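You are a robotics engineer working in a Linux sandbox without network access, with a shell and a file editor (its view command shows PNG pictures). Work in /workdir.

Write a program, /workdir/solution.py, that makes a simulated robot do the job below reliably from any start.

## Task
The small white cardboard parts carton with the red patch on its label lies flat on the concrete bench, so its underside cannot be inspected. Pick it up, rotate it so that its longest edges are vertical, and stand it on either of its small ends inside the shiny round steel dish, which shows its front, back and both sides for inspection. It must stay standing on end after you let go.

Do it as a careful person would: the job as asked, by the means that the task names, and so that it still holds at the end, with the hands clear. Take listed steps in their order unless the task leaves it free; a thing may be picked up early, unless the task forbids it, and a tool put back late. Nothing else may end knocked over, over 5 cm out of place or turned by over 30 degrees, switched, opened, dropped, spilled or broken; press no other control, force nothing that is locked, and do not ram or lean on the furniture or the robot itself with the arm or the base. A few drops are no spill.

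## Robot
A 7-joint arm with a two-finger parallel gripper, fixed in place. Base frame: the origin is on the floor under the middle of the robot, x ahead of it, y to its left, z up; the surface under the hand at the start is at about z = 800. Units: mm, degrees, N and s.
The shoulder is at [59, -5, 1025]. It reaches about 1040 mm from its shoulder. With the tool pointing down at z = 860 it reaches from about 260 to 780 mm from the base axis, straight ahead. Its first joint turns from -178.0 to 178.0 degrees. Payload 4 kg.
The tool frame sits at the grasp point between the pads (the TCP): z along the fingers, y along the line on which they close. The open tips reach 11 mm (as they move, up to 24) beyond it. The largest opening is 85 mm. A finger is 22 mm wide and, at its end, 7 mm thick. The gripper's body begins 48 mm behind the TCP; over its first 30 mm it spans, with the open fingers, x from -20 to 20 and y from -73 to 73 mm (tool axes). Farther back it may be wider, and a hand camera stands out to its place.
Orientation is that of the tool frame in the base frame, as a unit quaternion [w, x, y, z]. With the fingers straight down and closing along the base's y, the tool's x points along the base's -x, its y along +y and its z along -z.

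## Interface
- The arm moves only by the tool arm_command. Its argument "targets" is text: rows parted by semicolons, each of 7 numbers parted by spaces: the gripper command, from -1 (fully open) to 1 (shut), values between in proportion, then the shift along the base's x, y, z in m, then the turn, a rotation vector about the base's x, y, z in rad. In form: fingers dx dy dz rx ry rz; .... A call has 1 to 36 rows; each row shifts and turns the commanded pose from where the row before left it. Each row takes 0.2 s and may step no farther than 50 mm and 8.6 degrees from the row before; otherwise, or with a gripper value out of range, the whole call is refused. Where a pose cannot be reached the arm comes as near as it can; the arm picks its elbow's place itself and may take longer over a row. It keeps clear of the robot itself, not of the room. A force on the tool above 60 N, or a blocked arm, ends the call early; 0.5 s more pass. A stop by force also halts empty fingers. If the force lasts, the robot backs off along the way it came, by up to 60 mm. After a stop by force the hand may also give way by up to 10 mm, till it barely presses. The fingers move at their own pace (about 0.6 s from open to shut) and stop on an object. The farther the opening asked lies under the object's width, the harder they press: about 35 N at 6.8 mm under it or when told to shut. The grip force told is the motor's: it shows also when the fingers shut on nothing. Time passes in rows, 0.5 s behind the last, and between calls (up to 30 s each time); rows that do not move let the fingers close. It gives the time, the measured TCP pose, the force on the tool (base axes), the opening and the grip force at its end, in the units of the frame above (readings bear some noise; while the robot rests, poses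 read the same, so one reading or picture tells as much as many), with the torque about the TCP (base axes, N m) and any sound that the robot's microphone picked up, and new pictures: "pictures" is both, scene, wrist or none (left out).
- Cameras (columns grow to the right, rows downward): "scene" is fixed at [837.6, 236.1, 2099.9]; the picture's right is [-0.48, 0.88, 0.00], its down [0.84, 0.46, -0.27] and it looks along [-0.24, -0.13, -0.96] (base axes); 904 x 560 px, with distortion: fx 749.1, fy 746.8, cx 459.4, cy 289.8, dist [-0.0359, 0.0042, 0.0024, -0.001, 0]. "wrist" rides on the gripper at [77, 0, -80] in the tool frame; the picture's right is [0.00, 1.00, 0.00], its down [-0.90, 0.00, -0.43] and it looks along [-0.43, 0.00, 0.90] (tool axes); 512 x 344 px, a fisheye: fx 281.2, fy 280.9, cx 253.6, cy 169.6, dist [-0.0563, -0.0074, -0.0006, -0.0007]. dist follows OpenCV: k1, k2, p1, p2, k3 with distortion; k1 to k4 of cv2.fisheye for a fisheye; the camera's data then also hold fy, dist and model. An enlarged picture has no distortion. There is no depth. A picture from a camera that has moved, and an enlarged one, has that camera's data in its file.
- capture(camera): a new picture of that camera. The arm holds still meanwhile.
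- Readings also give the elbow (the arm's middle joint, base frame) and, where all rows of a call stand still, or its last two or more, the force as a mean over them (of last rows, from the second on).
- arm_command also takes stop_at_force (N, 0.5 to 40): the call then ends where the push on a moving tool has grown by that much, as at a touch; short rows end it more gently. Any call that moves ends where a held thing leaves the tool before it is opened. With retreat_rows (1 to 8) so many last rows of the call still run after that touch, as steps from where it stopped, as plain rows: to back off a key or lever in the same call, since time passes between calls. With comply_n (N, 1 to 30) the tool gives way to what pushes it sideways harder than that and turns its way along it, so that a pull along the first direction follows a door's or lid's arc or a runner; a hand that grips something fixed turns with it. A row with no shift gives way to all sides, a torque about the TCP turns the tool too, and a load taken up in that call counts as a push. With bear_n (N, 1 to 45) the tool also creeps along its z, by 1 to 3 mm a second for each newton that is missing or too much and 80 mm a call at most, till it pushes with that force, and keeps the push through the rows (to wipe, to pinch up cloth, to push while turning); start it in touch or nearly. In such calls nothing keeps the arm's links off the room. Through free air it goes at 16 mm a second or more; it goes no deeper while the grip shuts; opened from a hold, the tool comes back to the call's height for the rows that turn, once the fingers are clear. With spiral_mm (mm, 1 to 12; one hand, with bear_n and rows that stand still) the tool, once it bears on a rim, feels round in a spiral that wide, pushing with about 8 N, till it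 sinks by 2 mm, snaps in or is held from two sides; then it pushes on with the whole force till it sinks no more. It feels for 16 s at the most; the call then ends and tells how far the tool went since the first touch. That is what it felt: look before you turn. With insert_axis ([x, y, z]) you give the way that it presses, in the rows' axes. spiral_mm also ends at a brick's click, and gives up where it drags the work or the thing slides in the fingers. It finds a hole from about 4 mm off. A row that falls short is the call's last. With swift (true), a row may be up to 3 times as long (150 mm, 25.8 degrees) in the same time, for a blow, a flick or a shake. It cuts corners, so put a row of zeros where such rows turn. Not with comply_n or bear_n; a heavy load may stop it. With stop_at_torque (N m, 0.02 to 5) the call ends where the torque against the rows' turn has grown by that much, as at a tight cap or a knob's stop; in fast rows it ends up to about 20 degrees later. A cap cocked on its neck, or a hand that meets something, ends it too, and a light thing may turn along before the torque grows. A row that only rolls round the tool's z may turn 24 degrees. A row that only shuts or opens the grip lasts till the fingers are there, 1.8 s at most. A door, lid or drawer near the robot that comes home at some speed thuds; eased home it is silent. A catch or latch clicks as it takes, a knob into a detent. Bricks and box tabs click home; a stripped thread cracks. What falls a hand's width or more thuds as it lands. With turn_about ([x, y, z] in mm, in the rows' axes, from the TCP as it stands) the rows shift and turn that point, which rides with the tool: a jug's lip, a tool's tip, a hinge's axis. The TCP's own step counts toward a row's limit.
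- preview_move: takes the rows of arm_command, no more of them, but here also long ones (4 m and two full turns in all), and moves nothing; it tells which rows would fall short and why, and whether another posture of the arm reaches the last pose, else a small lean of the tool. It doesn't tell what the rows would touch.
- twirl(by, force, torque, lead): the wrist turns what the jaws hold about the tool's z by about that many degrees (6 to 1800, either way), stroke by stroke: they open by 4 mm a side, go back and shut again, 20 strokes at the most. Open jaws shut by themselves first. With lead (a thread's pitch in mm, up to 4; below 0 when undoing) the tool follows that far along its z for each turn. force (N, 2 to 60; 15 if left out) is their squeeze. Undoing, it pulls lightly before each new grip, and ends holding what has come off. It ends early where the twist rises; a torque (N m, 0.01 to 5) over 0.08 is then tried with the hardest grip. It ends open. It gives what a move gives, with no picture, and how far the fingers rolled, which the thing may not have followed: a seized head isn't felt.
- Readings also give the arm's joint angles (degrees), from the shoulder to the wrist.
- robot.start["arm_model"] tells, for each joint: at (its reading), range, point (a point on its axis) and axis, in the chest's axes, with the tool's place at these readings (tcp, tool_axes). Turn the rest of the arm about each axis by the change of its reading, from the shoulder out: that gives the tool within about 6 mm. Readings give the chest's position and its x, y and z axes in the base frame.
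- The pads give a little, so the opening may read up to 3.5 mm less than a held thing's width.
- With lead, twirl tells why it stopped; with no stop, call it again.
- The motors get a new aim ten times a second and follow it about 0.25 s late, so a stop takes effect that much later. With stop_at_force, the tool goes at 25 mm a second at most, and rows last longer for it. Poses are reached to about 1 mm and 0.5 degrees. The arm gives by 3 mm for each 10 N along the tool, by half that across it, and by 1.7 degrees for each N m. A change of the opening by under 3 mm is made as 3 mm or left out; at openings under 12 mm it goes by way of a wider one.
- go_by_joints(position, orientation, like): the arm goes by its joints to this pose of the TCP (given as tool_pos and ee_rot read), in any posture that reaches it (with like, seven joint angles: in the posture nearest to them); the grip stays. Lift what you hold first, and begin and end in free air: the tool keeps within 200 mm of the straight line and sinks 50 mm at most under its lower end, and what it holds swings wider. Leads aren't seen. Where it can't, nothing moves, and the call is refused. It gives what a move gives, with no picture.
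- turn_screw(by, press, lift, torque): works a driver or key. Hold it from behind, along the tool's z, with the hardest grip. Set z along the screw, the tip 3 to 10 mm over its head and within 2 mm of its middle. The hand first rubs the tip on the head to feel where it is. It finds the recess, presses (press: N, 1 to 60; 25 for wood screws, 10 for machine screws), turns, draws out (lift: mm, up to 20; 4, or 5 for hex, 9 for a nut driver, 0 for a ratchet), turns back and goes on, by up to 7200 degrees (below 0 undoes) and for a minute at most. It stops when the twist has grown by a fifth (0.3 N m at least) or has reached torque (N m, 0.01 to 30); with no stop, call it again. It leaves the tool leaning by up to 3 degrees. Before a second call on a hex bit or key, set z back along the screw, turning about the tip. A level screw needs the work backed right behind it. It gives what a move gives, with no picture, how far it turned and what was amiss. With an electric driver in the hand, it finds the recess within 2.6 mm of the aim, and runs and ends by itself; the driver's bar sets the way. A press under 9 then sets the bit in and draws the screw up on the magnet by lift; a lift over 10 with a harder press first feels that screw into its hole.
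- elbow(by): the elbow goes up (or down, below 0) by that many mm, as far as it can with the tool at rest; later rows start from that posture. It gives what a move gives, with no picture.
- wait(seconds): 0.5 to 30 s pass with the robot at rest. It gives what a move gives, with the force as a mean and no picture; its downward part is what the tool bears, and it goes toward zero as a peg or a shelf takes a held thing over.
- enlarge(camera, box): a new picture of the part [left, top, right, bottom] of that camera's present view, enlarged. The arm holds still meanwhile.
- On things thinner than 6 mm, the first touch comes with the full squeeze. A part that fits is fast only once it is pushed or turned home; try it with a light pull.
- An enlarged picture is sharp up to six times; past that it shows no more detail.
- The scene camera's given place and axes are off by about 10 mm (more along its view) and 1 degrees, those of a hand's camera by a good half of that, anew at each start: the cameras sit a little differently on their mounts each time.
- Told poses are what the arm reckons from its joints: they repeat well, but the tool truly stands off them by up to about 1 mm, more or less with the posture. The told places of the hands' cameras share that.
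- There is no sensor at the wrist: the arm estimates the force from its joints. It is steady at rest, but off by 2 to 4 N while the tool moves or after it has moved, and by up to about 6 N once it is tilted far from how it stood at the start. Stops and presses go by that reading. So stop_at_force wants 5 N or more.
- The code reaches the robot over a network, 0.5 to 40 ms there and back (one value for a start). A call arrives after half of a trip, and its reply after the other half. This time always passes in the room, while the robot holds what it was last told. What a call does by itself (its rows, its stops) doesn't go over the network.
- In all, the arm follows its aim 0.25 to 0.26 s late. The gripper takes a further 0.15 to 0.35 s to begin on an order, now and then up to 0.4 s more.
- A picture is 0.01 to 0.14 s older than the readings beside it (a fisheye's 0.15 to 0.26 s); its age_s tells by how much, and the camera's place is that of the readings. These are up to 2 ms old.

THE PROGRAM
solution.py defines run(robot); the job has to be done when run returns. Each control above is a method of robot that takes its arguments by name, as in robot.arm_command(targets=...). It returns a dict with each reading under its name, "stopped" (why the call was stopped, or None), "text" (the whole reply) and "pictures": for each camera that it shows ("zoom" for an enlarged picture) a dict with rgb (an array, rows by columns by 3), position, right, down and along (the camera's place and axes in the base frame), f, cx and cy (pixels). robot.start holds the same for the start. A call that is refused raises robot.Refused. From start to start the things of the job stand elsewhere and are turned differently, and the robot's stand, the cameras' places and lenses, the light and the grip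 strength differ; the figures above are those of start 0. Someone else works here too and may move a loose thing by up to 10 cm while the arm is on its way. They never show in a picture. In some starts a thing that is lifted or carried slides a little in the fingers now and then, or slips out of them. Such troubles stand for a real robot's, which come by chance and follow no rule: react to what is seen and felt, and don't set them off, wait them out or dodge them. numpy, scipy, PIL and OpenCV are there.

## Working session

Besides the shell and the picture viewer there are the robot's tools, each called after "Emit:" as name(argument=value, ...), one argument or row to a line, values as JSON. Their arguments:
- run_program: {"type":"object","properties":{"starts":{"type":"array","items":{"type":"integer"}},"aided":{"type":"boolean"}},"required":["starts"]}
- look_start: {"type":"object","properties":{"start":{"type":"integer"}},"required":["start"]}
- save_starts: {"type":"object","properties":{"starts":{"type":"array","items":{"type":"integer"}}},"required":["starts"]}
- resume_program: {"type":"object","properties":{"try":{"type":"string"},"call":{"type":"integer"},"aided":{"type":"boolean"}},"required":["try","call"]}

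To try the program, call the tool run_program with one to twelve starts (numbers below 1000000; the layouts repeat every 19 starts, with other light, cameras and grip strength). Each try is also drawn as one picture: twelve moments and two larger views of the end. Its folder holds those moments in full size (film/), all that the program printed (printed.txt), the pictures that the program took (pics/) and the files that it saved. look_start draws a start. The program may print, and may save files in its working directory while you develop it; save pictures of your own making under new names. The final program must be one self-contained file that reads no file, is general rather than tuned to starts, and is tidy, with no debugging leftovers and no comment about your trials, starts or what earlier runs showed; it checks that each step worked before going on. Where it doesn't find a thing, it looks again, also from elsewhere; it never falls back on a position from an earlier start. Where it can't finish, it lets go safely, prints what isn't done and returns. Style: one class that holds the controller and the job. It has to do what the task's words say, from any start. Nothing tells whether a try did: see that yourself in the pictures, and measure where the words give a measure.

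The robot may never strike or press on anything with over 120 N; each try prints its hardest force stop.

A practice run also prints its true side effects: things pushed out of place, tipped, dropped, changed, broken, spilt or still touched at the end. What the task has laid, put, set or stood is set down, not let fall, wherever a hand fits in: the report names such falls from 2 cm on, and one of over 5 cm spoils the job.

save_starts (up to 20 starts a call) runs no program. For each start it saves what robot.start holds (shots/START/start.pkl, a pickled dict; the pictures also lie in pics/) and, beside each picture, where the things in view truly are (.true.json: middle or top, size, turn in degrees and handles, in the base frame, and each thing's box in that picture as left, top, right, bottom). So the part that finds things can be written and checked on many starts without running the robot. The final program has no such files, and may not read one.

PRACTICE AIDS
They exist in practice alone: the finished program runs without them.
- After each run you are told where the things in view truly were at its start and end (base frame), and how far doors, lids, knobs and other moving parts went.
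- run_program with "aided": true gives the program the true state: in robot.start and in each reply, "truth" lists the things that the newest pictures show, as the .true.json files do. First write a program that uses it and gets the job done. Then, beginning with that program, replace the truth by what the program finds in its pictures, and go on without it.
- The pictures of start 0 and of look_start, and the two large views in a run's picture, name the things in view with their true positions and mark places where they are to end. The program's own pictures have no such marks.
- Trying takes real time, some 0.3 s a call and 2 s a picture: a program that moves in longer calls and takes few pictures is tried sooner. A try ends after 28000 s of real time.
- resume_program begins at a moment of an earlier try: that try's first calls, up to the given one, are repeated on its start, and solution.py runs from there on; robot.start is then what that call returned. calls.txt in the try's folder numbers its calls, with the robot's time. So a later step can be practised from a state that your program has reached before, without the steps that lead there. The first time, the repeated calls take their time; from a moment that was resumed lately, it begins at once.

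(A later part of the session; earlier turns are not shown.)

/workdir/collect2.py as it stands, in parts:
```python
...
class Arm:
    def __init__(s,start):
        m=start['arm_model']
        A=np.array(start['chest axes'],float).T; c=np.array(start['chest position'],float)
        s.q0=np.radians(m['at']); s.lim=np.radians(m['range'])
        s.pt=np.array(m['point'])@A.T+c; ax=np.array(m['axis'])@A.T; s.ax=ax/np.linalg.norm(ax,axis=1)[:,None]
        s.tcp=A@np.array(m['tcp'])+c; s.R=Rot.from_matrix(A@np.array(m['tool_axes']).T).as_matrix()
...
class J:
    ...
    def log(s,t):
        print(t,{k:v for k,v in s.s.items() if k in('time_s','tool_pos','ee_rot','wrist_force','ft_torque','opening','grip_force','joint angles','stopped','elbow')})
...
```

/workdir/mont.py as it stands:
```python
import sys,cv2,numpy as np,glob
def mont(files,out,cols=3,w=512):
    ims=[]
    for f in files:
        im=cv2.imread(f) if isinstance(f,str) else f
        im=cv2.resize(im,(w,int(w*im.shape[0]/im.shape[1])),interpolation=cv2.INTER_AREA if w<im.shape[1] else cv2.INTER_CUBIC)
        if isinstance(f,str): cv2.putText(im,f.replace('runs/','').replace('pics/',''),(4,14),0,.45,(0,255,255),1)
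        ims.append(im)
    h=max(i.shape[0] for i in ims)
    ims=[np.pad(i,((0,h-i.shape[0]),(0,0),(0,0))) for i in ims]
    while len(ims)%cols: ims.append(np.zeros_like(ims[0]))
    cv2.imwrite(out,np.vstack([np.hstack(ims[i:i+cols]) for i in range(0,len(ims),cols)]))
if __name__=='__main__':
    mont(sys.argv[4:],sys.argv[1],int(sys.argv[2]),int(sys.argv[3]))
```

```bash
cd /workdir; cat > vis.py <<'E'
import itertools
from types import SimpleNamespace

import cv2
import numpy as np
from scipy.spatial.transform import Rotation

X, Y, UP = np.eye(3)
BENCH = 800.0
HALF = np.array([50.0, 30.0, 17.5])
PATCH = (-14.0, 26.0, -30.0, 0.0)
RIM_RADIUS, RIM_Z = 73.0, BENCH + 42
FLOOR_RADIUS, FLOOR_Z = 60.0, BENCH + 14
SIGNS = np.array(list(itertools.product((-1.0, 1.0), repeat=3)))


def turn(vector):
    return Rotation.from_rotvec(vector, degrees=True).as_matrix()


def heading(azimuth):
    return np.array([np.cos(np.radians(azimuth)), np.sin(np.radians(azimuth)), 0.0])


def hand_boxes(opening):
    """The hand as boxes (low corner, high corner) in the tool frame."""
    h = opening / 2
    tip = 11 + 57 * (np.sqrt(1 - (h / 57 - 0.087) ** 2) - 0.755)
    finger = [((-11, h, tip - 38), (11, h + 8, tip)),
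              ((-11, h + 6, tip - 40), (11, h + 14, tip - 9)),
              ((-19, h + 1, tip - 62), (19, h + 31, tip - 37)),
              ((-20, h - 12, -78), (20, h + 31, tip - 58))]
    boxes = finger + [((a[0], -b[1], a[2]), (b[0], -a[1], b[2])) for a, b in finger]
    boxes += [((-20, -30, -78), (20, 30, -50)), ((-38, -42, -145), (38, 42, -72)),
              ((-62, -18, -115), (-38, 18, -77)), ((62, -15, -108), (98, 15, -72)),
              ((38, -46, -170), (85, 46, -138)), ((-47, -47, -310), (47, 47, -145))]
    return np.array(boxes, float)


def project(view, points):
    local = ((points - view.position) @ view.axes.T).astype(np.float32)
    x, y, z = local[..., 0], local[..., 1], local[..., 2]
    k = view.dist
    if view.fisheye:
        r = np.hypot(x, y) + 1e-6
        t = np.minimum(np.arctan2(r, z), 1.45)
        s = t * t
        gain = t * (1 + s * (k[0] + s * (k[1] + s * (k[2] + s * k[3])))) / r
        x, y = x * gain, y * gain
    else:
        z = np.maximum(z, 1)
        x, y = x / z, y / z
        s = np.minimum(x * x + y * y, 1.5)
        gain = 1 + s * (k[0] + s * (k[1] + s * k[4]))
        x, y = (x * gain + 2 * k[2] * x * y + k[3] * (s + 2 * x * x),
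                y * gain + 2 * k[3] * x * y + k[2] * (s + 2 * y * y))
    return np.stack([view.cx + view.fx * x, view.cy + view.fy * y], -1).astype(np.float32)


def sample(image, pixels):
    flat = pixels.reshape(len(pixels), -1, 2)
    values = [cv2.remap(image, flat[i:i + 30000], None, cv2.INTER_LINEAR) for i in range(0, len(flat), 30000)]
    return np.concatenate(values).reshape(pixels.shape[:-1] + image.shape[2:])


def make_view(picture, shift=0.0):
    rgb = np.log(picture['rgb'].astype(np.float32) + 12)
    fisheye = picture.get('model') == 'fisheye'
    view = SimpleNamespace(
        position=picture['position'] + shift, fisheye=fisheye,
        axes=np.array([picture['right'], picture['down'], picture['along']]),
        fx=picture['f'], fy=picture.get('fy', picture['f']), cx=picture['cx'], cy=picture['cy'],
        dist=[float(k) for k in picture.get('dist', [0] * 5)],
        tones=np.dstack([rgb.min(2), rgb[..., 0] - rgb[..., 1]]),
        clear=np.zeros(rgb.shape[:2], np.float32), cache={})
    view.clear[2:-2, 2:-2] = 1
    if fisheye:
        rows, columns = np.indices(view.clear.shape)
        view.clear[np.hypot(columns - view.cx, rows - view.cy) > 0.96 * view.fx] = 0
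    return view


def hide(view, corners, margin=3):
    """Marks the part of the picture that a convex body covers."""
    a, b = np.triu_indices(len(corners), 1)
    share = np.linspace(0, 1, 5)[:, None, None]
    points = (corners[a] * share + corners[b] * (1 - share)).reshape(-1, 3)
    hull = cv2.convexHull(project(view, points).round().astype(np.int32))
    cv2.fillConvexPoly(view.clear, hull, 0)
    cv2.polylines(view.clear, [hull], True, 0, 2 * margin)


def slopes(tones, blur):
    """Gradients of whiteness and redness, scaled so that any clear edge has a length near 1."""
    smooth = cv2.GaussianBlur(tones, (0, 0), blur)
    gx, gy = (cv2.Sobel(smooth, cv2.CV_32F, *d) * (blur / 8) for d in ((1, 0), (0, 1)))
    size = 2 * int(1.5 * blur + 0.5) + 1
    scale = cv2.dilate(np.hypot(gx, gy), np.ones((size, size))) + np.float32([0.012, 0.025])
    gx, gy = gx / scale, gy / scale
    return np.dstack([gx[..., 0], gy[..., 0], gx[..., 1], gy[..., 1]])


def view_slopes(view, blur):
    if blur not in view.cache:
        view.cache[blur] = slopes(view.tones, blur)
    return view.cache[blur]


def view_lines(view, blur):
    """Edge directions as doubled angles, which don't depend on which side is brighter."""
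    if -blur not in view.cache:
        gx, gy = np.moveaxis(view_slopes(view, 1)[..., :2], -1, 0)
        lines = cv2.GaussianBlur(np.dstack([gx * gx - gy * gy, 2 * gx * gy]), (0, 0), blur)
        view.cache[-blur] = lines / np.sqrt(np.sum(lines ** 2, -1, keepdims=True) + 0.15 ** 2)
    return view.cache[-blur]


def trace(view, curves):
    """Pixels, unit normals and spacings of curves given as points (..., samples, 3)."""
    pixels = project(view, curves)
    along = np.gradient(pixels, axis=-2)
    spacing = np.hypot(along[..., 0], along[..., 1]) + 1e-6
    return pixels, along[..., ::-1] * np.float32([1, -1]) / spacing[..., None], spacing


def segments(pairs, count=12):
    share = np.linspace(0.06, 0.94, count)[:, None]
    return np.array([np.array(a) * (1 - share) + np.array(b) * share for a, b in pairs])


def carton_model():
    """Edges (twelve of the box, four of the patch), the faces that they border, and blank spots."""
    pairs, borders = [], []
    for a, b in itertools.combinations(SIGNS, 2):
        same = np.flatnonzero(a == b)
        if len(same) == 2:
            pairs.append((a * HALF, b * HALF))
            borders.append([i + 3 * (a[i] > 0) for i in same])
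    x0, x1, y0, y1 = PATCH
    ring = [(x0, y0, HALF[2]), (x1, y0, HALF[2]), (x1, y1, HALF[2]), (x0, y1, HALF[2])]
    pairs += zip(ring, ring[1:] + ring[:1])
    spots = np.zeros((6, 16, 3))
    for face in range(6):
        grid = list(itertools.product((-0.75, -0.25, 0.25, 0.75), repeat=2))
        spots[face] = np.insert(grid, face % 3, 1 if face > 2 else -1, axis=1) * HALF
    spots[5, :, :2] = list(itertools.product((-42, -24, 6, 38), (-24, -18, -12, -6)))
    return segments(pairs), np.array(borders), spots


EDGES, BORDERS, SPOTS = carton_model()


def carton_score(view, centres, turns, blur):
    """How well cartons at these poses agree with the picture: about 0.2 by chance, 0.8 when right."""
    def placed(points):
        return (points.reshape(-1, 3) @ turns.transpose(0, 2, 1) + centres[:, None]).reshape(-1, *points.shape)

    eye = np.einsum('nji,nj->ni', turns, view.position - centres)
    facing = np.hstack([-eye - HALF, eye - HALF]) / np.linalg.norm(eye, axis=1, keepdims=True)
    shown = np.clip(facing / 0.08, 0, 1)
    first, second = shown[:, BORDERS[:, 0]], shown[:, BORDERS[:, 1]]
    weight = np.hstack([np.maximum(first, second) - 0.6 * np.minimum(first, second),
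                        np.repeat(1.5 * shown[:, 5:], 4, 1)])
    pixels, normals, spacing = trace(view, placed(EDGES))
    field = view_slopes(view, blur)
    found = sample(field, pixels)
    across = np.concatenate([found[:, :12, :, :2], found[:, 12:, :, 2:]], 1)
    clear = sample(view.clear, pixels)
    across = (np.sum(across * normals, -1) * clear).reshape(-1, 16, 3, 4).mean(-1)
    across[:, :12] = np.abs(across[:, :12])
    match = across.mean(-1) + 0.4 * (1 - clear.mean(-1))
    weight = weight * spacing.mean(-1)
    pixels = project(view, placed(SPOTS))
    area = np.maximum(facing, 0) / np.tile(HALF, 2)
    rough = np.sum(sample(view_slopes(view, 1), pixels) ** 2, -1) * sample(view.clear, pixels)
    return (np.sum(weight * match, 1) / (weight.sum(1) + 1e-6)
            - 0.6 * np.sum(area * rough.mean(-1), 1) / (area.sum(1) + 1e-6))


def dish_score(view, places, blur):
    """How well dishes at these places (x, y) agree with the picture, by their rims and floors."""
    ring = np.array([heading(a) for a in range(0, 360, 6)])
    centres = np.c_[places, np.zeros(len(places))][:, None]
    rim, floor = centres + RIM_RADIUS * ring + RIM_Z * UP, centres + FLOOR_RADIUS * ring + FLOOR_Z * UP
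    pixels, normals, _ = trace(view, np.stack([rim, floor], 1))
    lines = sample(view_lines(view, blur), pixels)
    nx, ny = normals[..., 0], normals[..., 1]
    match = lines[..., 0] * (nx * nx - ny * ny) + lines[..., 1] * 2 * nx * ny
    weight = sample(view.clear, pixels)
    at_rim = floor + (view.position - floor) * (RIM_Z - FLOOR_Z) / (view.position[2] - FLOOR_Z) - centres
    weight[:, 1] *= 0.7 * (np.hypot(at_rim[..., 0], at_rim[..., 1]) < RIM_RADIUS - 3)
    return np.sum(match * weight, (1, 2)) / np.maximum(weight.sum((1, 2)), 50)


def climb(score, start, spread, blurs=(4, 2, 1), rounds=5, crowd=160):
    """Maximises score(trials, blur) by a shrinking random search, from blurred to sharp."""
    random = np.random.default_rng(0)
    best, cover = np.array(start, float), np.diag(np.square(spread, dtype=float))
    for blur in np.repeat(blurs, rounds):
        trials = random.multivariate_normal(best, cover, crowd)
        trials[0] = best
        elite = trials[np.argsort(-score(trials, int(blur)))[:crowd // 10]]
        cover = 0.25 * cover + 0.75 * (elite - best).T @ (elite - best) / len(elite)
        best = elite[:4].mean(0)
    return best, float(score(best[None], blurs[-1])[0])


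def fit_carton(views, centre, axes, freedom, blurs=(4, 2, 1), **effort):
    """Refines a carton's pose. Each row of freedom is a likely shift (mm) and turn (degrees)."""
    def poses(trials):
        change = trials @ freedom
        return centre + change[:, :3], turn(change[:, 3:]) @ axes

    def score(trials, blur):
        return np.mean([carton_score(view, *poses(trials), blur) for view in views], 0)

    best, quality = climb(score, np.zeros(len(freedom)), np.ones(len(freedom)), blurs, **effort)
    centres, turns = poses(best[None])
    return SimpleNamespace(centre=centres[0], axes=turns[0], quality=quality)
E
cat > data.py <<'E'
import pickle,glob,json,numpy as np,cv2
from vis import *
def pose(s):
    w,x,y,z=s['ee_rot'];return np.array(s['tool_pos']),Rotation.from_quat([x,y,z,w]).as_matrix()
def tr(s,name='carton'):
    c=[x for x in s['truth'] if name in x['name']];return c[0] if c else None
def logs(pat):
    for d in sorted(glob.glob(f'runs/{pat}/log.pkl')): yield d.split('/')[1],pickle.load(open(d,'rb'))
def draw(im,view,c,R,col=(0,255,0),k=1):
    for i,e in enumerate(EDGES):
        if i>=12 and R[:,2]@(view.position-c)<17: continue
        for q in project(view,e@R.T+c): cv2.circle(im,tuple(((q+.5)*k-.5).round().astype(int).tolist()),1,col if i<12 else (255,0,0),-1)
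def wview(s,off=np.zeros(3),mask=True):
    p,R=pose(s);v=make_view(s['pictures']['wrist'],R@off)
    if mask:
        for lo,hi in hand_boxes(s['opening'])[:9]: hide(v,((lo+hi)/2+SIGNS*(hi-lo)/2)@R.T+p)
    return v
E
cat > t1.py <<'E'
from data import *
import vis,time
from mont import mont
out={};ims=[]
for name,L in logs('004*'):
    S=dict(L)
    if 'at' not in S: continue
    use=[S[k] for k in('hover','low','at')]
    if tr(S['hover'])['centre']!=tr(S['low'])['centre']: use=[S['hover'],S['at']]
    vs=[wview(s,mask=False) for s in use];base=[(v.position.copy(),v.axes.copy()) for v in vs]
    def score(T,blur):
        tot=0
        for s,v,(p0,A0) in zip(use,vs,base):
            p,R=pose(s);t=tr(s);c=np.array(t['centre'])+.5*UP;Rc=turn(UP*t['yaw'])
            Q=turn(T[:,3:]@R.T).transpose(0,2,1)
            cc=p0+np.einsum('nij,nj->ni',Q,c-p0-T[:,:3]@R.T)
            tot=tot+carton_score(v,cc,Q@Rc,blur)
        return tot/len(vs)-.002*np.sum(T[:,3:]**2,1)
    t0=time.time();b,q=climb(score,np.zeros(6),[5,5,5,.4,.4,.4],(8,4,2,1),crowd=400,rounds=7)
    print(name,b.round(2),round(q,2),round(time.time()-t0,1));out[name]=b
    s=S['at'];v=wview(s,b[:3]);p,R=pose(s);v.axes=v.axes@turn(R@b[3:]).T
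    im=cv2.resize(s['pictures']['wrist']['rgb'][...,::-1],None,fx=1.5,fy=1.5);t=tr(s)
    draw(im,v,np.array(t['centre'])+.5*UP,turn(UP*t['yaw']),k=1.5)
    for cnt in cv2.findContours(cv2.resize(v.clear,None,fx=1.5,fy=1.5).astype(np.uint8),cv2.RETR_LIST,cv2.CHAIN_APPROX_NONE)[0]: cv2.polylines(im,[cnt],True,(0,255,255))
    ims.append(im)
pickle.dump(out,open('calib.pkl','wb'));mont(ims[:4],'pics/m.png',2,768)
E
python3 t1.py
```

```text
004_start1 [ 3.68 -3.94  3.81 -0.16  0.26 -1.11] 0.54 0.6
004_start10 [-5.6   1.97 15.27  0.31 -0.23 -0.65] 0.7 1.0
004_start11 [-7.16  1.84 13.79  0.34 -0.42 -0.61] 0.7 0.6
004_start12 [ 5.37  1.49 -2.35 -0.72  0.15  0.23] 0.72 0.6
004_start3 [ 2.91 -3.95 -4.29 -0.25 -0.63 -0.54] 0.71 1.0
004_start4 [-1.63 -0.11  5.54  0.73 -0.23  0.03] 0.69 0.9
004_start5 [ 0.65  6.91 -1.01 -0.24  0.21 -0.3 ] 0.67 0.6
004_start6 [-3.82 -0.94  4.17  0.35 -0.32 -0.96] 0.7 1.0
004_start7 [  1.64 -12.19   1.82  -0.15  -0.5   -0.52] 0.72 0.9
004_start8 [ 5.52  7.47 -9.27 -0.5   0.51 -0.02] 0.72 0.9
004_start9 [ 7.51 -0.84 -7.44  0.18  0.44  0.14] 0.72 0.6
```

View /workdir/pics/m.png

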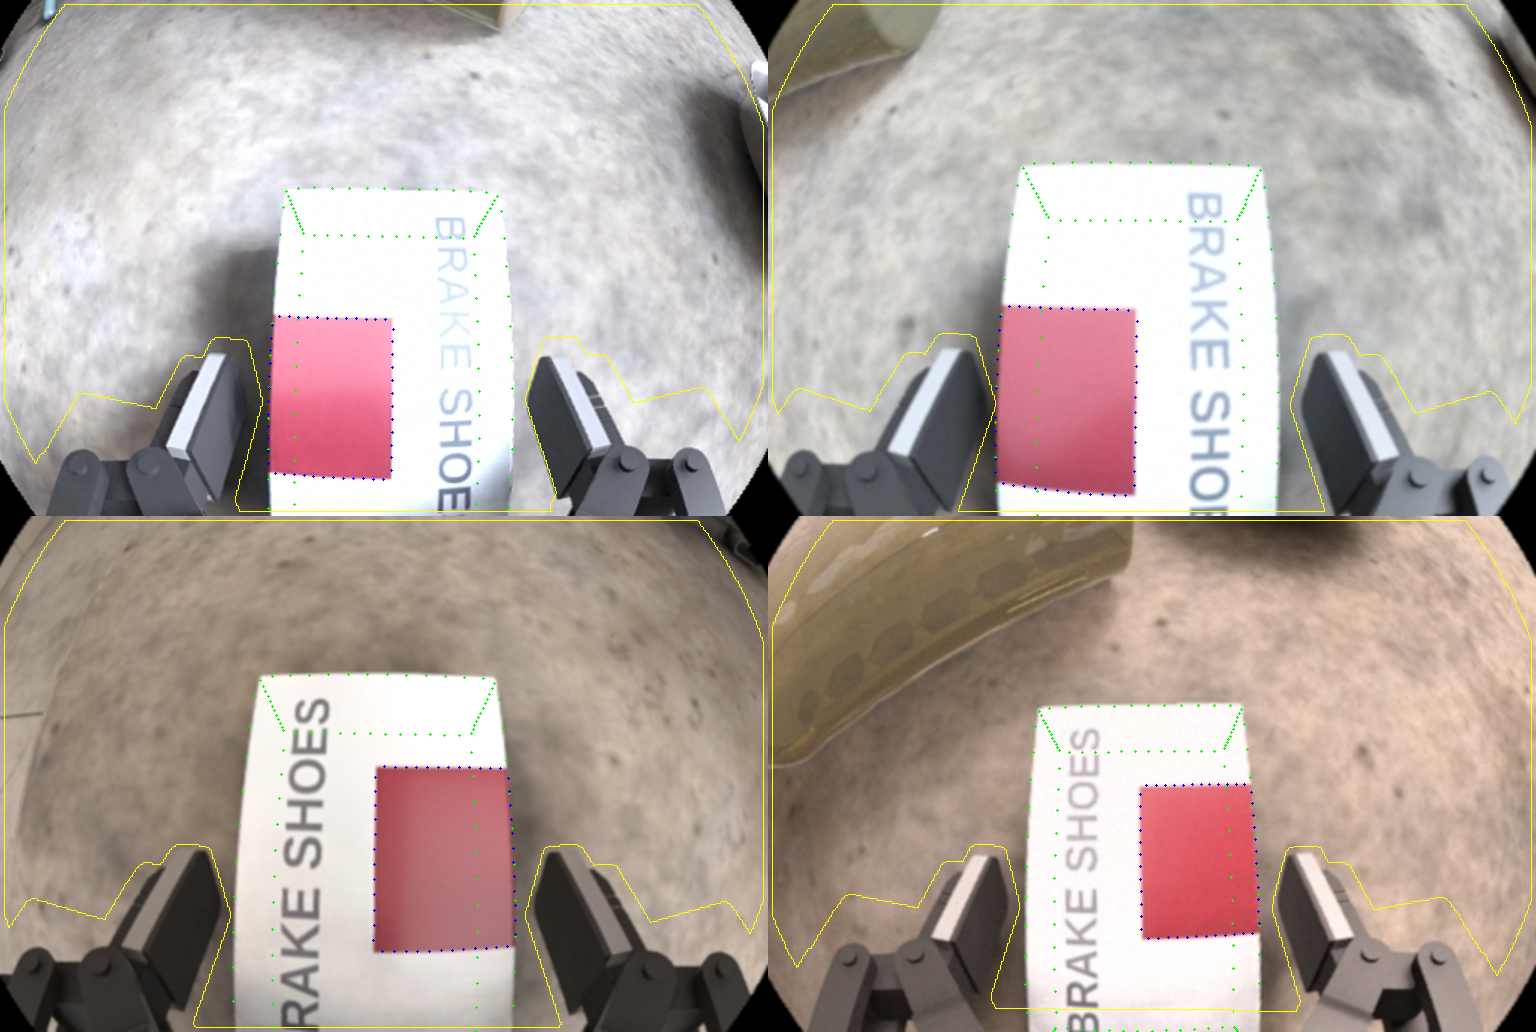

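```bash
cd /workdir; cat > t2.py <<'E'
from data import *
from mont import mont
cal=pickle.load(open('calib.pkl','rb'))
def pad(a,h,tip,t,tl):
    E=[]
    for s in(1,-1):
        e=[((a,s*(h+t),tip),(a,s*(h+1),tip)),((a-2,s*h,tl),(-a+3,s*h,tl)),((-a,s*h,tl-4),(-a,s*h,tl-32)),((a,s*(h+t),tip-9),(a,s*(h+t),tip-1))]
        E+=[x if s>0 else x[::-1] for x in e]
    return segments(E)
V=[]
for name,L in logs('004*'):
    if name not in cal: continue
    b=cal[name]
    for k in('hover','at'):
        s=dict(L)[k];v=wview(s,b[:3],False);p,R=pose(s);v.axes=v.axes@turn(R@b[3:]).T;V.append((v,p,R,s))
def score(T,blur):
    E=np.array([pad(*t) for t in T]);tot=0
    for v,p,R,s in V:
        px,n,sp=trace(v,E@R.T+p);f=sample(view_slopes(v,blur),px)[...,:2]
        tot=tot+np.abs(np.sum(f*n,-1).mean(-1)).mean(-1)
    return tot/len(V)
b,q=climb(score,[11,42.6,11,7,11],[1,1,2,1,2],(4,2,1));print(b.round(2),q)
ims=[]
for v,p,R,s in V[::3][:8]:
    k=5;im=cv2.resize(s['pictures']['wrist']['rgb'][...,::-1],None,fx=k,fy=k,interpolation=cv2.INTER_CUBIC);im=(255*(im/255.)**.7).astype(np.uint8)
    px,n,sp=trace(v,(pad(*b)@R.T+p)[None]);print(np.sum(sample(view_slopes(v,1),px)[...,:2]*n,-1).mean(-1).round(2))
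    for q in px.reshape(-1,2): cv2.circle(im,tuple(((q+.5)*k-.5).round().astype(int).tolist()),2,(0,255,0),-1)
    ims.append(im[200*k:,330*k:440*k])
mont(ims,'pics/m.png',4,440)
# dish
D=[]
for name,L in logs('004*'):
    if name not in cal: continue
    b=cal[name]
    for k in('near','over'):
        if k not in dict(L): continue
        s=dict(L)[k];v=wview(s,b[:3],True);p,R=pose(s);v.axes=v.axes@turn(R@b[3:]).T
        c=np.array(tr(s)['centre']);A=R@turn(Y*-45)
        hide(v,c+(SIGNS*[50,30,17.5])@A.T)
        D.append((v,np.array(tr(s,'parts dish')['top'])))
ring=np.array([heading(a) for a in range(0,360,3)])
print('r ',*['%5.0f'%r for r in range(52,80)])
for z in (812,814,816,818,838,840,841,842,843,844):
    row=[]
    for r in range(52,80):
        tot=[]
        for v,d in D:
            px,n,_=trace(v,(d*[1,1,0]+r*ring+z*UP)[None]);g=sample(view_slopes(v,1),px)[...,:2];w=sample(v.clear,px)
            tot.append(np.sum(w*(2*np.sum(g*n,-1)**2-np.sum(g*g,-1)))/w.sum())
        row.append(np.mean(tot))
    print(z,*['%5.2f'%x for x in row])
E
python3 t2.py
```

```text
[ 9.73 42.42 10.7   2.73 10.53] 0.5498176217079163
[[ 0.01 -0.63 -0.88 -0.73  0.03 -0.51 -0.61 -0.5 ]]
[[-0.1  -0.13 -0.53 -0.77 -0.09 -0.79  0.32 -0.04]]
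[[-0.48 -0.87 -0.86 -0.76 -0.61 -0.88 -0.67 -0.84]]
[[-0.3  -0.73 -0.38 -0.43 -0.86 -0.8  -0.87 -0.75]]
[[-0.22 -0.88 -0.88 -0.47 -0.13 -0.46 -0.7  -0.73]]
[[-0.66 -0.72 -0.87 -0.85 -0.53 -0.67 -0.02 -0.72]]
[[-0.1  -0.85 -0.71 -0.57 -0.33 -0.64 -0.88 -0.68]]
[[ 0.04 -0.86 -0.38 -0.28 -0.04 -0.21 -0.82 -0.65]]
r     52    53    54    55    56    57    58    59    60    61    62    63    64    65    66    67    68    69    70    71    72    73    74    75    76    77    78    79
812  0.05  0.05  0.06  0.06  0.07  0.09  0.11  0.14  0.16  0.16  0.17  0.22  0.24  0.25  0.17  0.11  0.10  0.09  0.08  0.07  0.06  0.05  0.04  0.03  0.03  0.02  0.02  0.02
814  0.05  0.06  0.07  0.08  0.10  0.13  0.15  0.17  0.18  0.21  0.22  0.18  0.14  0.14  0.15  0.12  0.09  0.08  0.07  0.05  0.04  0.03  0.03  0.03  0.03  0.03  0.03  0.03
816  0.06  0.08  0.09  0.11  0.13  0.16  0.18  0.17  0.17  0.17  0.16  0.11  0.12  0.13  0.13  0.13  0.09  0.04  0.03  0.03  0.03  0.03  0.03  0.03  0.03  0.03  0.03  0.03
818  0.07  0.09  0.12  0.14  0.14  0.12  0.12  0.15  0.16  0.14  0.13  0.13  0.13  0.11  0.09  0.07  0.06  0.05  0.03  0.02  0.03  0.04  0.04  0.04  0.04  0.04  0.04  0.03
838 -0.04 -0.04 -0.04 -0.04 -0.05 -0.04 -0.05 -0.05 -0.05 -0.04 -0.03 -0.02 -0.01  0.01  0.02  0.03  0.03  0.05  0.11  0.23  0.23  0.19  0.17  0.16  0.13  0.10  0.08  0.06
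840 -0.04 -0.04 -0.04 -0.05 -0.05 -0.05 -0.05 -0.05 -0.04 -0.04 -0.03 -0.02 -0.01 -0.00  0.01  0.03  0.07  0.12  0.17  0.16  0.15  0.18  0.22  0.18  0.17  0.11  0.08  0.06
841 -0.04 -0.04 -0.05 -0.05 -0.05 -0.05 -0.05 -0.04 -0.04 -0.04 -0.03 -0.02 -0.01  0.00  0.02  0.05  0.09  0.13  0.14  0.11  0.17  0.19  0.18  0.21  0.22  0.10  0.05  0.03
842 -0.04 -0.04 -0.05 -0.05 -0.05 -0.05 -0.04 -0.04 -0.04 -0.04 -0.03 -0.02 -0.01  0.01  0.04  0.06  0.09  0.11  0.12  0.15  0.17  0.17  0.20  0.23  0.19  0.08  0.02  0.01
843 -0.04 -0.04 -0.05 -0.05 -0.04 -0.04 -0.04 -0.04 -0.04 -0.03 -0.02 -0.01  0.01  0.02  0.05  0.07  0.08  0.09  0.13  0.17  0.16  0.18  0.18  0.18  0.14  0.08  0.02  0.01
844 -0.04 -0.04 -0.04 -0.04 -0.04 -0.04 -0.04 -0.04 -0.04 -0.02 -0.01  0.00  0.02  0.04  0.05  0.06  0.07  0.10  0.15  0.17  0.17  0.16  0.13  0.12  0.12  0.08  0.04  0.01
```

View /workdir/pics/m.png

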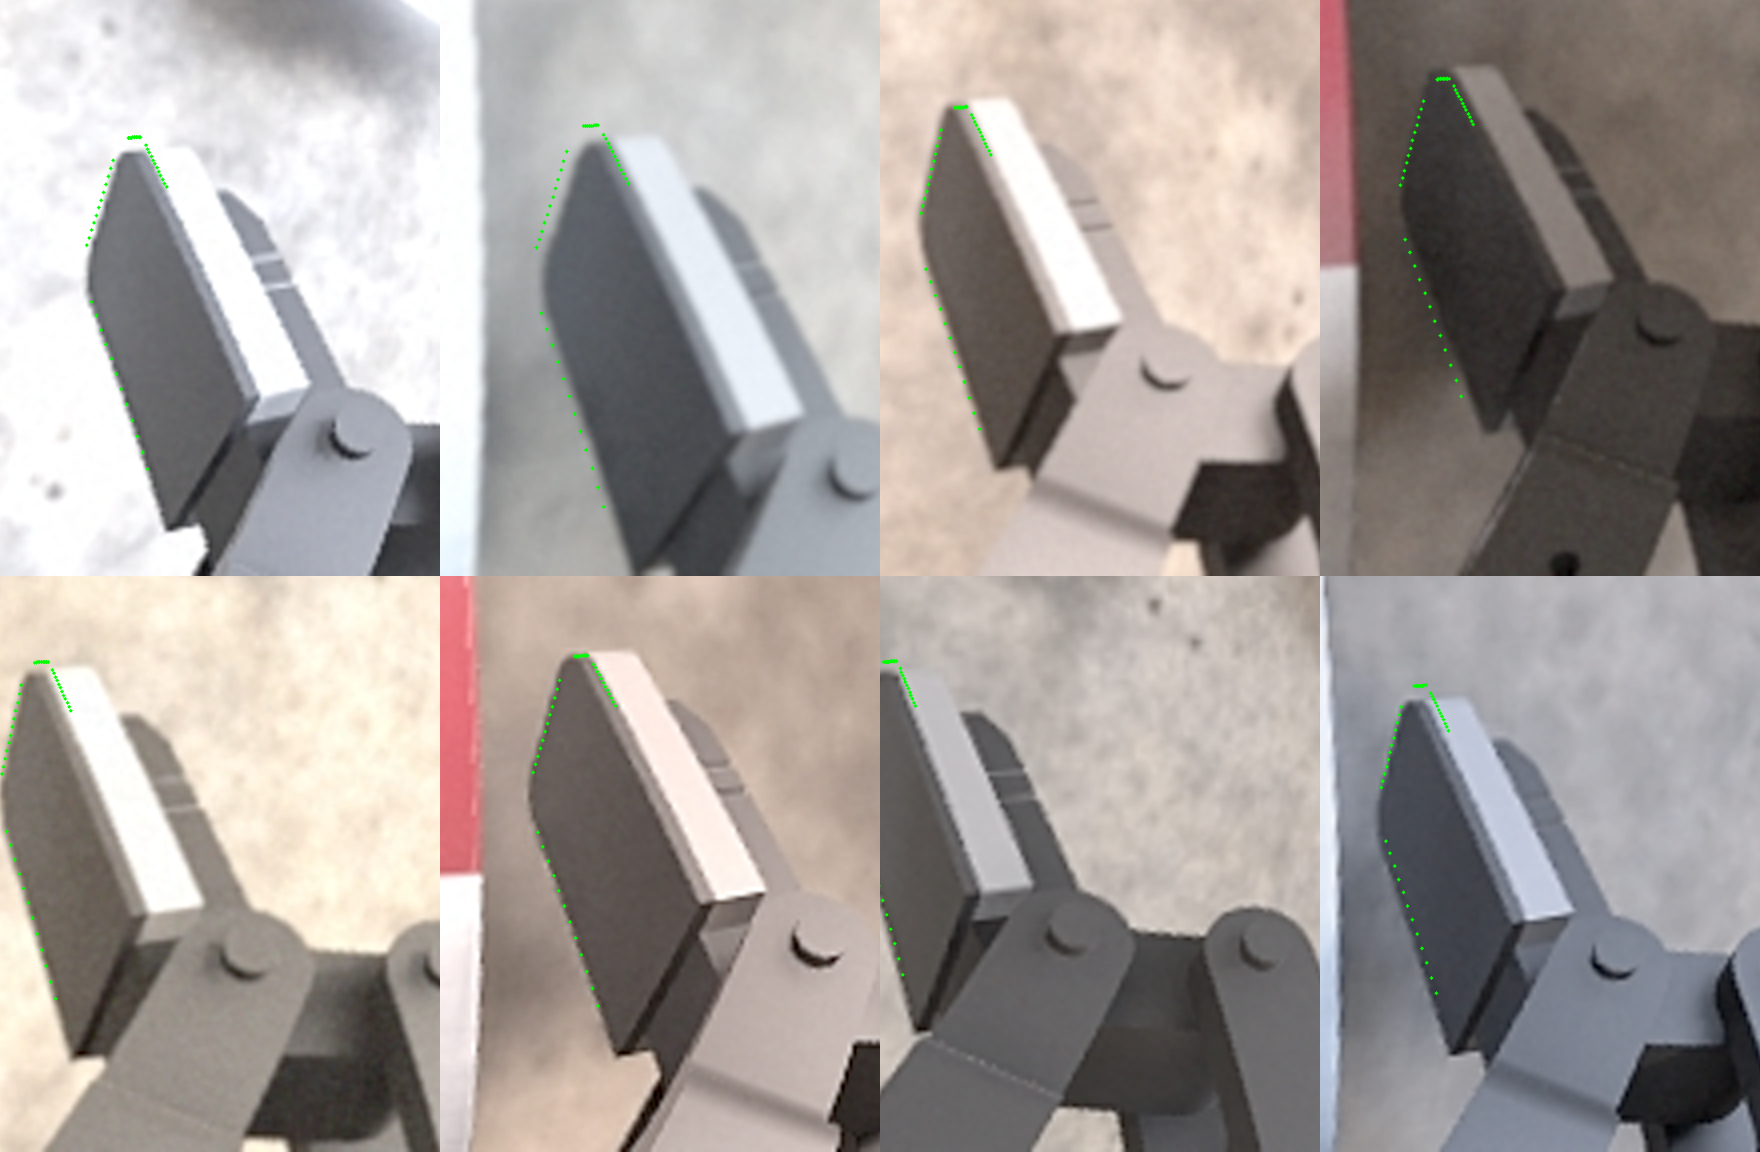

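```bash
cd /workdir; ls; cat vis.py
```

```text
base0.py
calib.pkl
collect1.py
collect2.py
data.py
fing.py
kin.py
mont.py
ov.py
pics
proto0.py
runs
shots
show.py
solution.py
start0
t1.py
t2.py
vis.py
import itertools
from types import SimpleNamespace

import cv2
import numpy as np
from scipy.spatial.transform import Rotation

X, Y, UP = np.eye(3)
BENCH = 800.0
HALF = np.array([50.0, 30.0, 17.5])
PATCH = (-14.0, 26.0, -30.0, 0.0)
RIM_RADIUS, RIM_Z = 73.0, BENCH + 42
FLOOR_RADIUS, FLOOR_Z = 60.0, BENCH + 14
SIGNS = np.array(list(itertools.product((-1.0, 1.0), repeat=3)))


def turn(vector):
    return Rotation.from_rotvec(vector, degrees=True).as_matrix()


def heading(azimuth):
    return np.array([np.cos(np.radians(azimuth)), np.sin(np.radians(azimuth)), 0.0])


def hand_boxes(opening):
    """The hand as boxes (low corner, high corner) in the tool frame."""
    h = opening / 2
    tip = 11 + 57 * (np.sqrt(1 - (h / 57 - 0.087) ** 2) - 0.755)
    finger = [((-11, h, tip - 38), (11, h + 8, tip)),
              ((-11, h + 6, tip - 40), (11, h + 14, tip - 9)),
              ((-19, h + 1, tip - 62), (19, h + 31, tip - 37)),
              ((-20, h - 12, -78), (20, h + 31, tip - 58))]
    boxes = finger + [((a[0], -b[1], a[2]), (b[0], -a[1], b[2])) for a, b in finger]
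    boxes += [((-20, -30, -78), (20, 30, -50)), ((-38, -42, -145), (38, 42, -72)),
              ((-62, -18, -115), (-38, 18, -77)), ((62, -15, -108), (98, 15, -72)),
              ((38, -46, -170), (85, 46, -138)), ((-47, -47, -310), (47, 47, -145))]
    return np.array(boxes, float)


def project(view, points):
    local = ((points - view.position) @ view.axes.T).astype(np.float32)
    x, y, z = local[..., 0], local[..., 1], local[..., 2]
    k = view.dist
    if view.fisheye:
        r = np.hypot(x, y) + 1e-6
        t = np.minimum(np.arctan2(r, z), 1.45)
        s = t * t
        gain = t * (1 + s * (k[0] + s * (k[1] + s * (k[2] + s * k[3])))) / r
        x, y = x * gain, y * gain
    else:
        z = np.maximum(z, 1)
        x, y = x / z, y / z
        s = np.minimum(x * x + y * y, 1.5)
        gain = 1 + s * (k[0] + s * (k[1] + s * k[4]))
        x, y = (x * gain + 2 * k[2] * x * y + k[3] * (s + 2 * x * x),
                y * gain + 2 * k[3] * x * y + k[2] * (s + 2 * y * y))
    return np.stack([view.cx + view.fx * x, view.cy + view.fy * y], -1).astype(np.float32)


def sample(image, pixels):
    flat = pixels.reshape(len(pixels), -1, 2)
    values = [cv2.remap(image, flat[i:i + 30000], None, cv2.INTER_LINEAR) for i in range(0, len(flat), 30000)]
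    return np.concatenate(values).reshape(pixels.shape[:-1] + image.shape[2:])


def make_view(picture, shift=0.0):
    rgb = np.log(picture['rgb'].astype(np.float32) + 12)
    fisheye = picture.get('model') == 'fisheye'
    view = SimpleNamespace(
        position=picture['position'] + shift, fisheye=fisheye,
        axes=np.array([picture['right'], picture['down'], picture['along']]),
        fx=picture['f'], fy=picture.get('fy', picture['f']), cx=picture['cx'], cy=picture['cy'],
        dist=[float(k) for k in picture.get('dist', [0] * 5)],
        tones=np.dstack([rgb.min(2), rgb[..., 0] - rgb[..., 1]]),
        clear=np.zeros(rgb.shape[:2], np.float32), cache={})
    view.clear[2:-2, 2:-2] = 1
    if fisheye:
        rows, columns = np.indices(view.clear.shape)
        view.clear[np.hypot(columns - view.cx, rows - view.cy) > 0.96 * view.fx] = 0
    return view


def hide(view, corners, margin=3):
    """Marks the part of the picture that a convex body covers."""
    a, b = np.triu_indices(len(corners), 1)
    share = np.linspace(0, 1, 5)[:, None, None]
    points = (corners[a] * share + corners[b] * (1 - share)).reshape(-1, 3)
    hull = cv2.convexHull(project(view, points).round().astype(np.int32))
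    cv2.fillConvexPoly(view.clear, hull, 0)
    cv2.polylines(view.clear, [hull], True, 0, 2 * margin)


def slopes(tones, blur):
    """Gradients of whiteness and redness, scaled so that any clear edge has a length near 1."""
    smooth = cv2.GaussianBlur(tones, (0, 0), blur)
    gx, gy = (cv2.Sobel(smooth, cv2.CV_32F, *d) * (blur / 8) for d in ((1, 0), (0, 1)))
    size = 2 * int(1.5 * blur + 0.5) + 1
    scale = cv2.dilate(np.hypot(gx, gy), np.ones((size, size))) + np.float32([0.012, 0.025])
    gx, gy = gx / scale, gy / scale
    return np.dstack([gx[..., 0], gy[..., 0], gx[..., 1], gy[..., 1]])


def view_slopes(view, blur):
    if blur not in view.cache:
        view.cache[blur] = slopes(view.tones, blur)
    return view.cache[blur]


def view_lines(view, blur):
    """Edge directions as doubled angles, which don't depend on which side is brighter."""
    if -blur not in view.cache:
        gx, gy = np.moveaxis(view_slopes(view, 1)[..., :2], -1, 0)
        lines = cv2.GaussianBlur(np.dstack([gx * gx - gy * gy, 2 * gx * gy]), (0, 0), blur)
        view.cache[-blur] = lines / np.sqrt(np.sum(lines ** 2, -1, keepdims=True) + 0.15 ** 2)
    return view.cache[-blur]


def trace(view, curves):
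    """Pixels, unit normals and spacings of curves given as points (..., samples, 3)."""
    pixels = project(view, curves)
    along = np.gradient(pixels, axis=-2)
    spacing = np.hypot(along[..., 0], along[..., 1]) + 1e-6
    return pixels, along[..., ::-1] * np.float32([1, -1]) / spacing[..., None], spacing


def segments(pairs, count=12):
    share = np.linspace(0.06, 0.94, count)[:, None]
    return np.array([np.array(a) * (1 - share) + np.array(b) * share for a, b in pairs])


def carton_model():
    """Edges (twelve of the box, four of the patch), the faces that they border, and blank spots."""
    pairs, borders = [], []
    for a, b in itertools.combinations(SIGNS, 2):
        same = np.flatnonzero(a == b)
        if len(same) == 2:
            pairs.append((a * HALF, b * HALF))
            borders.append([i + 3 * (a[i] > 0) for i in same])
    x0, x1, y0, y1 = PATCH
    ring = [(x0, y0, HALF[2]), (x1, y0, HALF[2]), (x1, y1, HALF[2]), (x0, y1, HALF[2])]
    pairs += zip(ring, ring[1:] + ring[:1])
    spots = np.zeros((6, 16, 3))
    for face in range(6):
        grid = list(itertools.product((-0.75, -0.25, 0.25, 0.75), repeat=2))
        spots[face] = np.insert(grid, face % 3, 1 if face > 2 else -1, axis=1) * HALF
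    spots[5, :, :2] = list(itertools.product((-42, -24, 6, 38), (-24, -18, -12, -6)))
    return segments(pairs), np.array(borders), spots


EDGES, BORDERS, SPOTS = carton_model()


def carton_score(view, centres, turns, blur):
    """How well cartons at these poses agree with the picture: about 0.2 by chance, 0.8 when right."""
    def placed(points):
        return (points.reshape(-1, 3) @ turns.transpose(0, 2, 1) + centres[:, None]).reshape(-1, *points.shape)

    eye = np.einsum('nji,nj->ni', turns, view.position - centres)
    facing = np.hstack([-eye - HALF, eye - HALF]) / np.linalg.norm(eye, axis=1, keepdims=True)
    shown = np.clip(facing / 0.08, 0, 1)
    first, second = shown[:, BORDERS[:, 0]], shown[:, BORDERS[:, 1]]
    weight = np.hstack([np.maximum(first, second) - 0.6 * np.minimum(first, second),
                        np.repeat(1.5 * shown[:, 5:], 4, 1)])
    pixels, normals, spacing = trace(view, placed(EDGES))
    field = view_slopes(view, blur)
    found = sample(field, pixels)
    across = np.concatenate([found[:, :12, :, :2], found[:, 12:, :, 2:]], 1)
    clear = sample(view.clear, pixels)
    across = (np.sum(across * normals, -1) * clear).reshape(-1, 16, 3, 4).mean(-1)
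    across[:, :12] = np.abs(across[:, :12])
    match = across.mean(-1) + 0.4 * (1 - clear.mean(-1))
    weight = weight * spacing.mean(-1)
    pixels = project(view, placed(SPOTS))
    area = np.maximum(facing, 0) / np.tile(HALF, 2)
    rough = np.sum(sample(view_slopes(view, 1), pixels) ** 2, -1) * sample(view.clear, pixels)
    return (np.sum(weight * match, 1) / (weight.sum(1) + 1e-6)
            - 0.6 * np.sum(area * rough.mean(-1), 1) / (area.sum(1) + 1e-6))


def dish_score(view, places, blur):
    """How well dishes at these places (x, y) agree with the picture, by their rims and floors."""
    ring = np.array([heading(a) for a in range(0, 360, 6)])
    centres = np.c_[places, np.zeros(len(places))][:, None]
    rim, floor = centres + RIM_RADIUS * ring + RIM_Z * UP, centres + FLOOR_RADIUS * ring + FLOOR_Z * UP
    pixels, normals, _ = trace(view, np.stack([rim, floor], 1))
    lines = sample(view_lines(view, blur), pixels)
    nx, ny = normals[..., 0], normals[..., 1]
    match = lines[..., 0] * (nx * nx - ny * ny) + lines[..., 1] * 2 * nx * ny
    weight = sample(view.clear, pixels)
    at_rim = floor + (view.position - floor) * (RIM_Z - FLOOR_Z) / (view.position[2] - FLOOR_Z) - centres
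    weight[:, 1] *= 0.7 * (np.hypot(at_rim[..., 0], at_rim[..., 1]) < RIM_RADIUS - 3)
    return np.sum(match * weight, (1, 2)) / np.maximum(weight.sum((1, 2)), 50)


def climb(score, start, spread, blurs=(4, 2, 1), rounds=5, crowd=160):
    """Maximises score(trials, blur) by a shrinking random search, from blurred to sharp."""
    random = np.random.default_rng(0)
    best, cover = np.array(start, float), np.diag(np.square(spread, dtype=float))
    for blur in np.repeat(blurs, rounds):
        trials = random.multivariate_normal(best, cover, crowd)
        trials[0] = best
        elite = trials[np.argsort(-score(trials, int(blur)))[:crowd // 10]]
        cover = 0.25 * cover + 0.75 * (elite - best).T @ (elite - best) / len(elite)
        best = elite[:4].mean(0)
    return best, float(score(best[None], blurs[-1])[0])


def fit_carton(views, centre, axes, freedom, blurs=(4, 2, 1), **effort):
    """Refines a carton's pose. Each row of freedom is a likely shift (mm) and turn (degrees)."""
    def poses(trials):
        change = trials @ freedom
        return centre + change[:, :3], turn(change[:, 3:]) @ axes

    def score(trials, blur):
        return np.mean([carton_score(view, *poses(trials), blur) for view in views], 0)

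    best, quality = climb(score, np.zeros(len(freedom)), np.ones(len(freedom)), blurs, **effort)
    centres, turns = poses(best[None])
    return SimpleNamespace(centre=centres[0], axes=turns[0], quality=quality)
```

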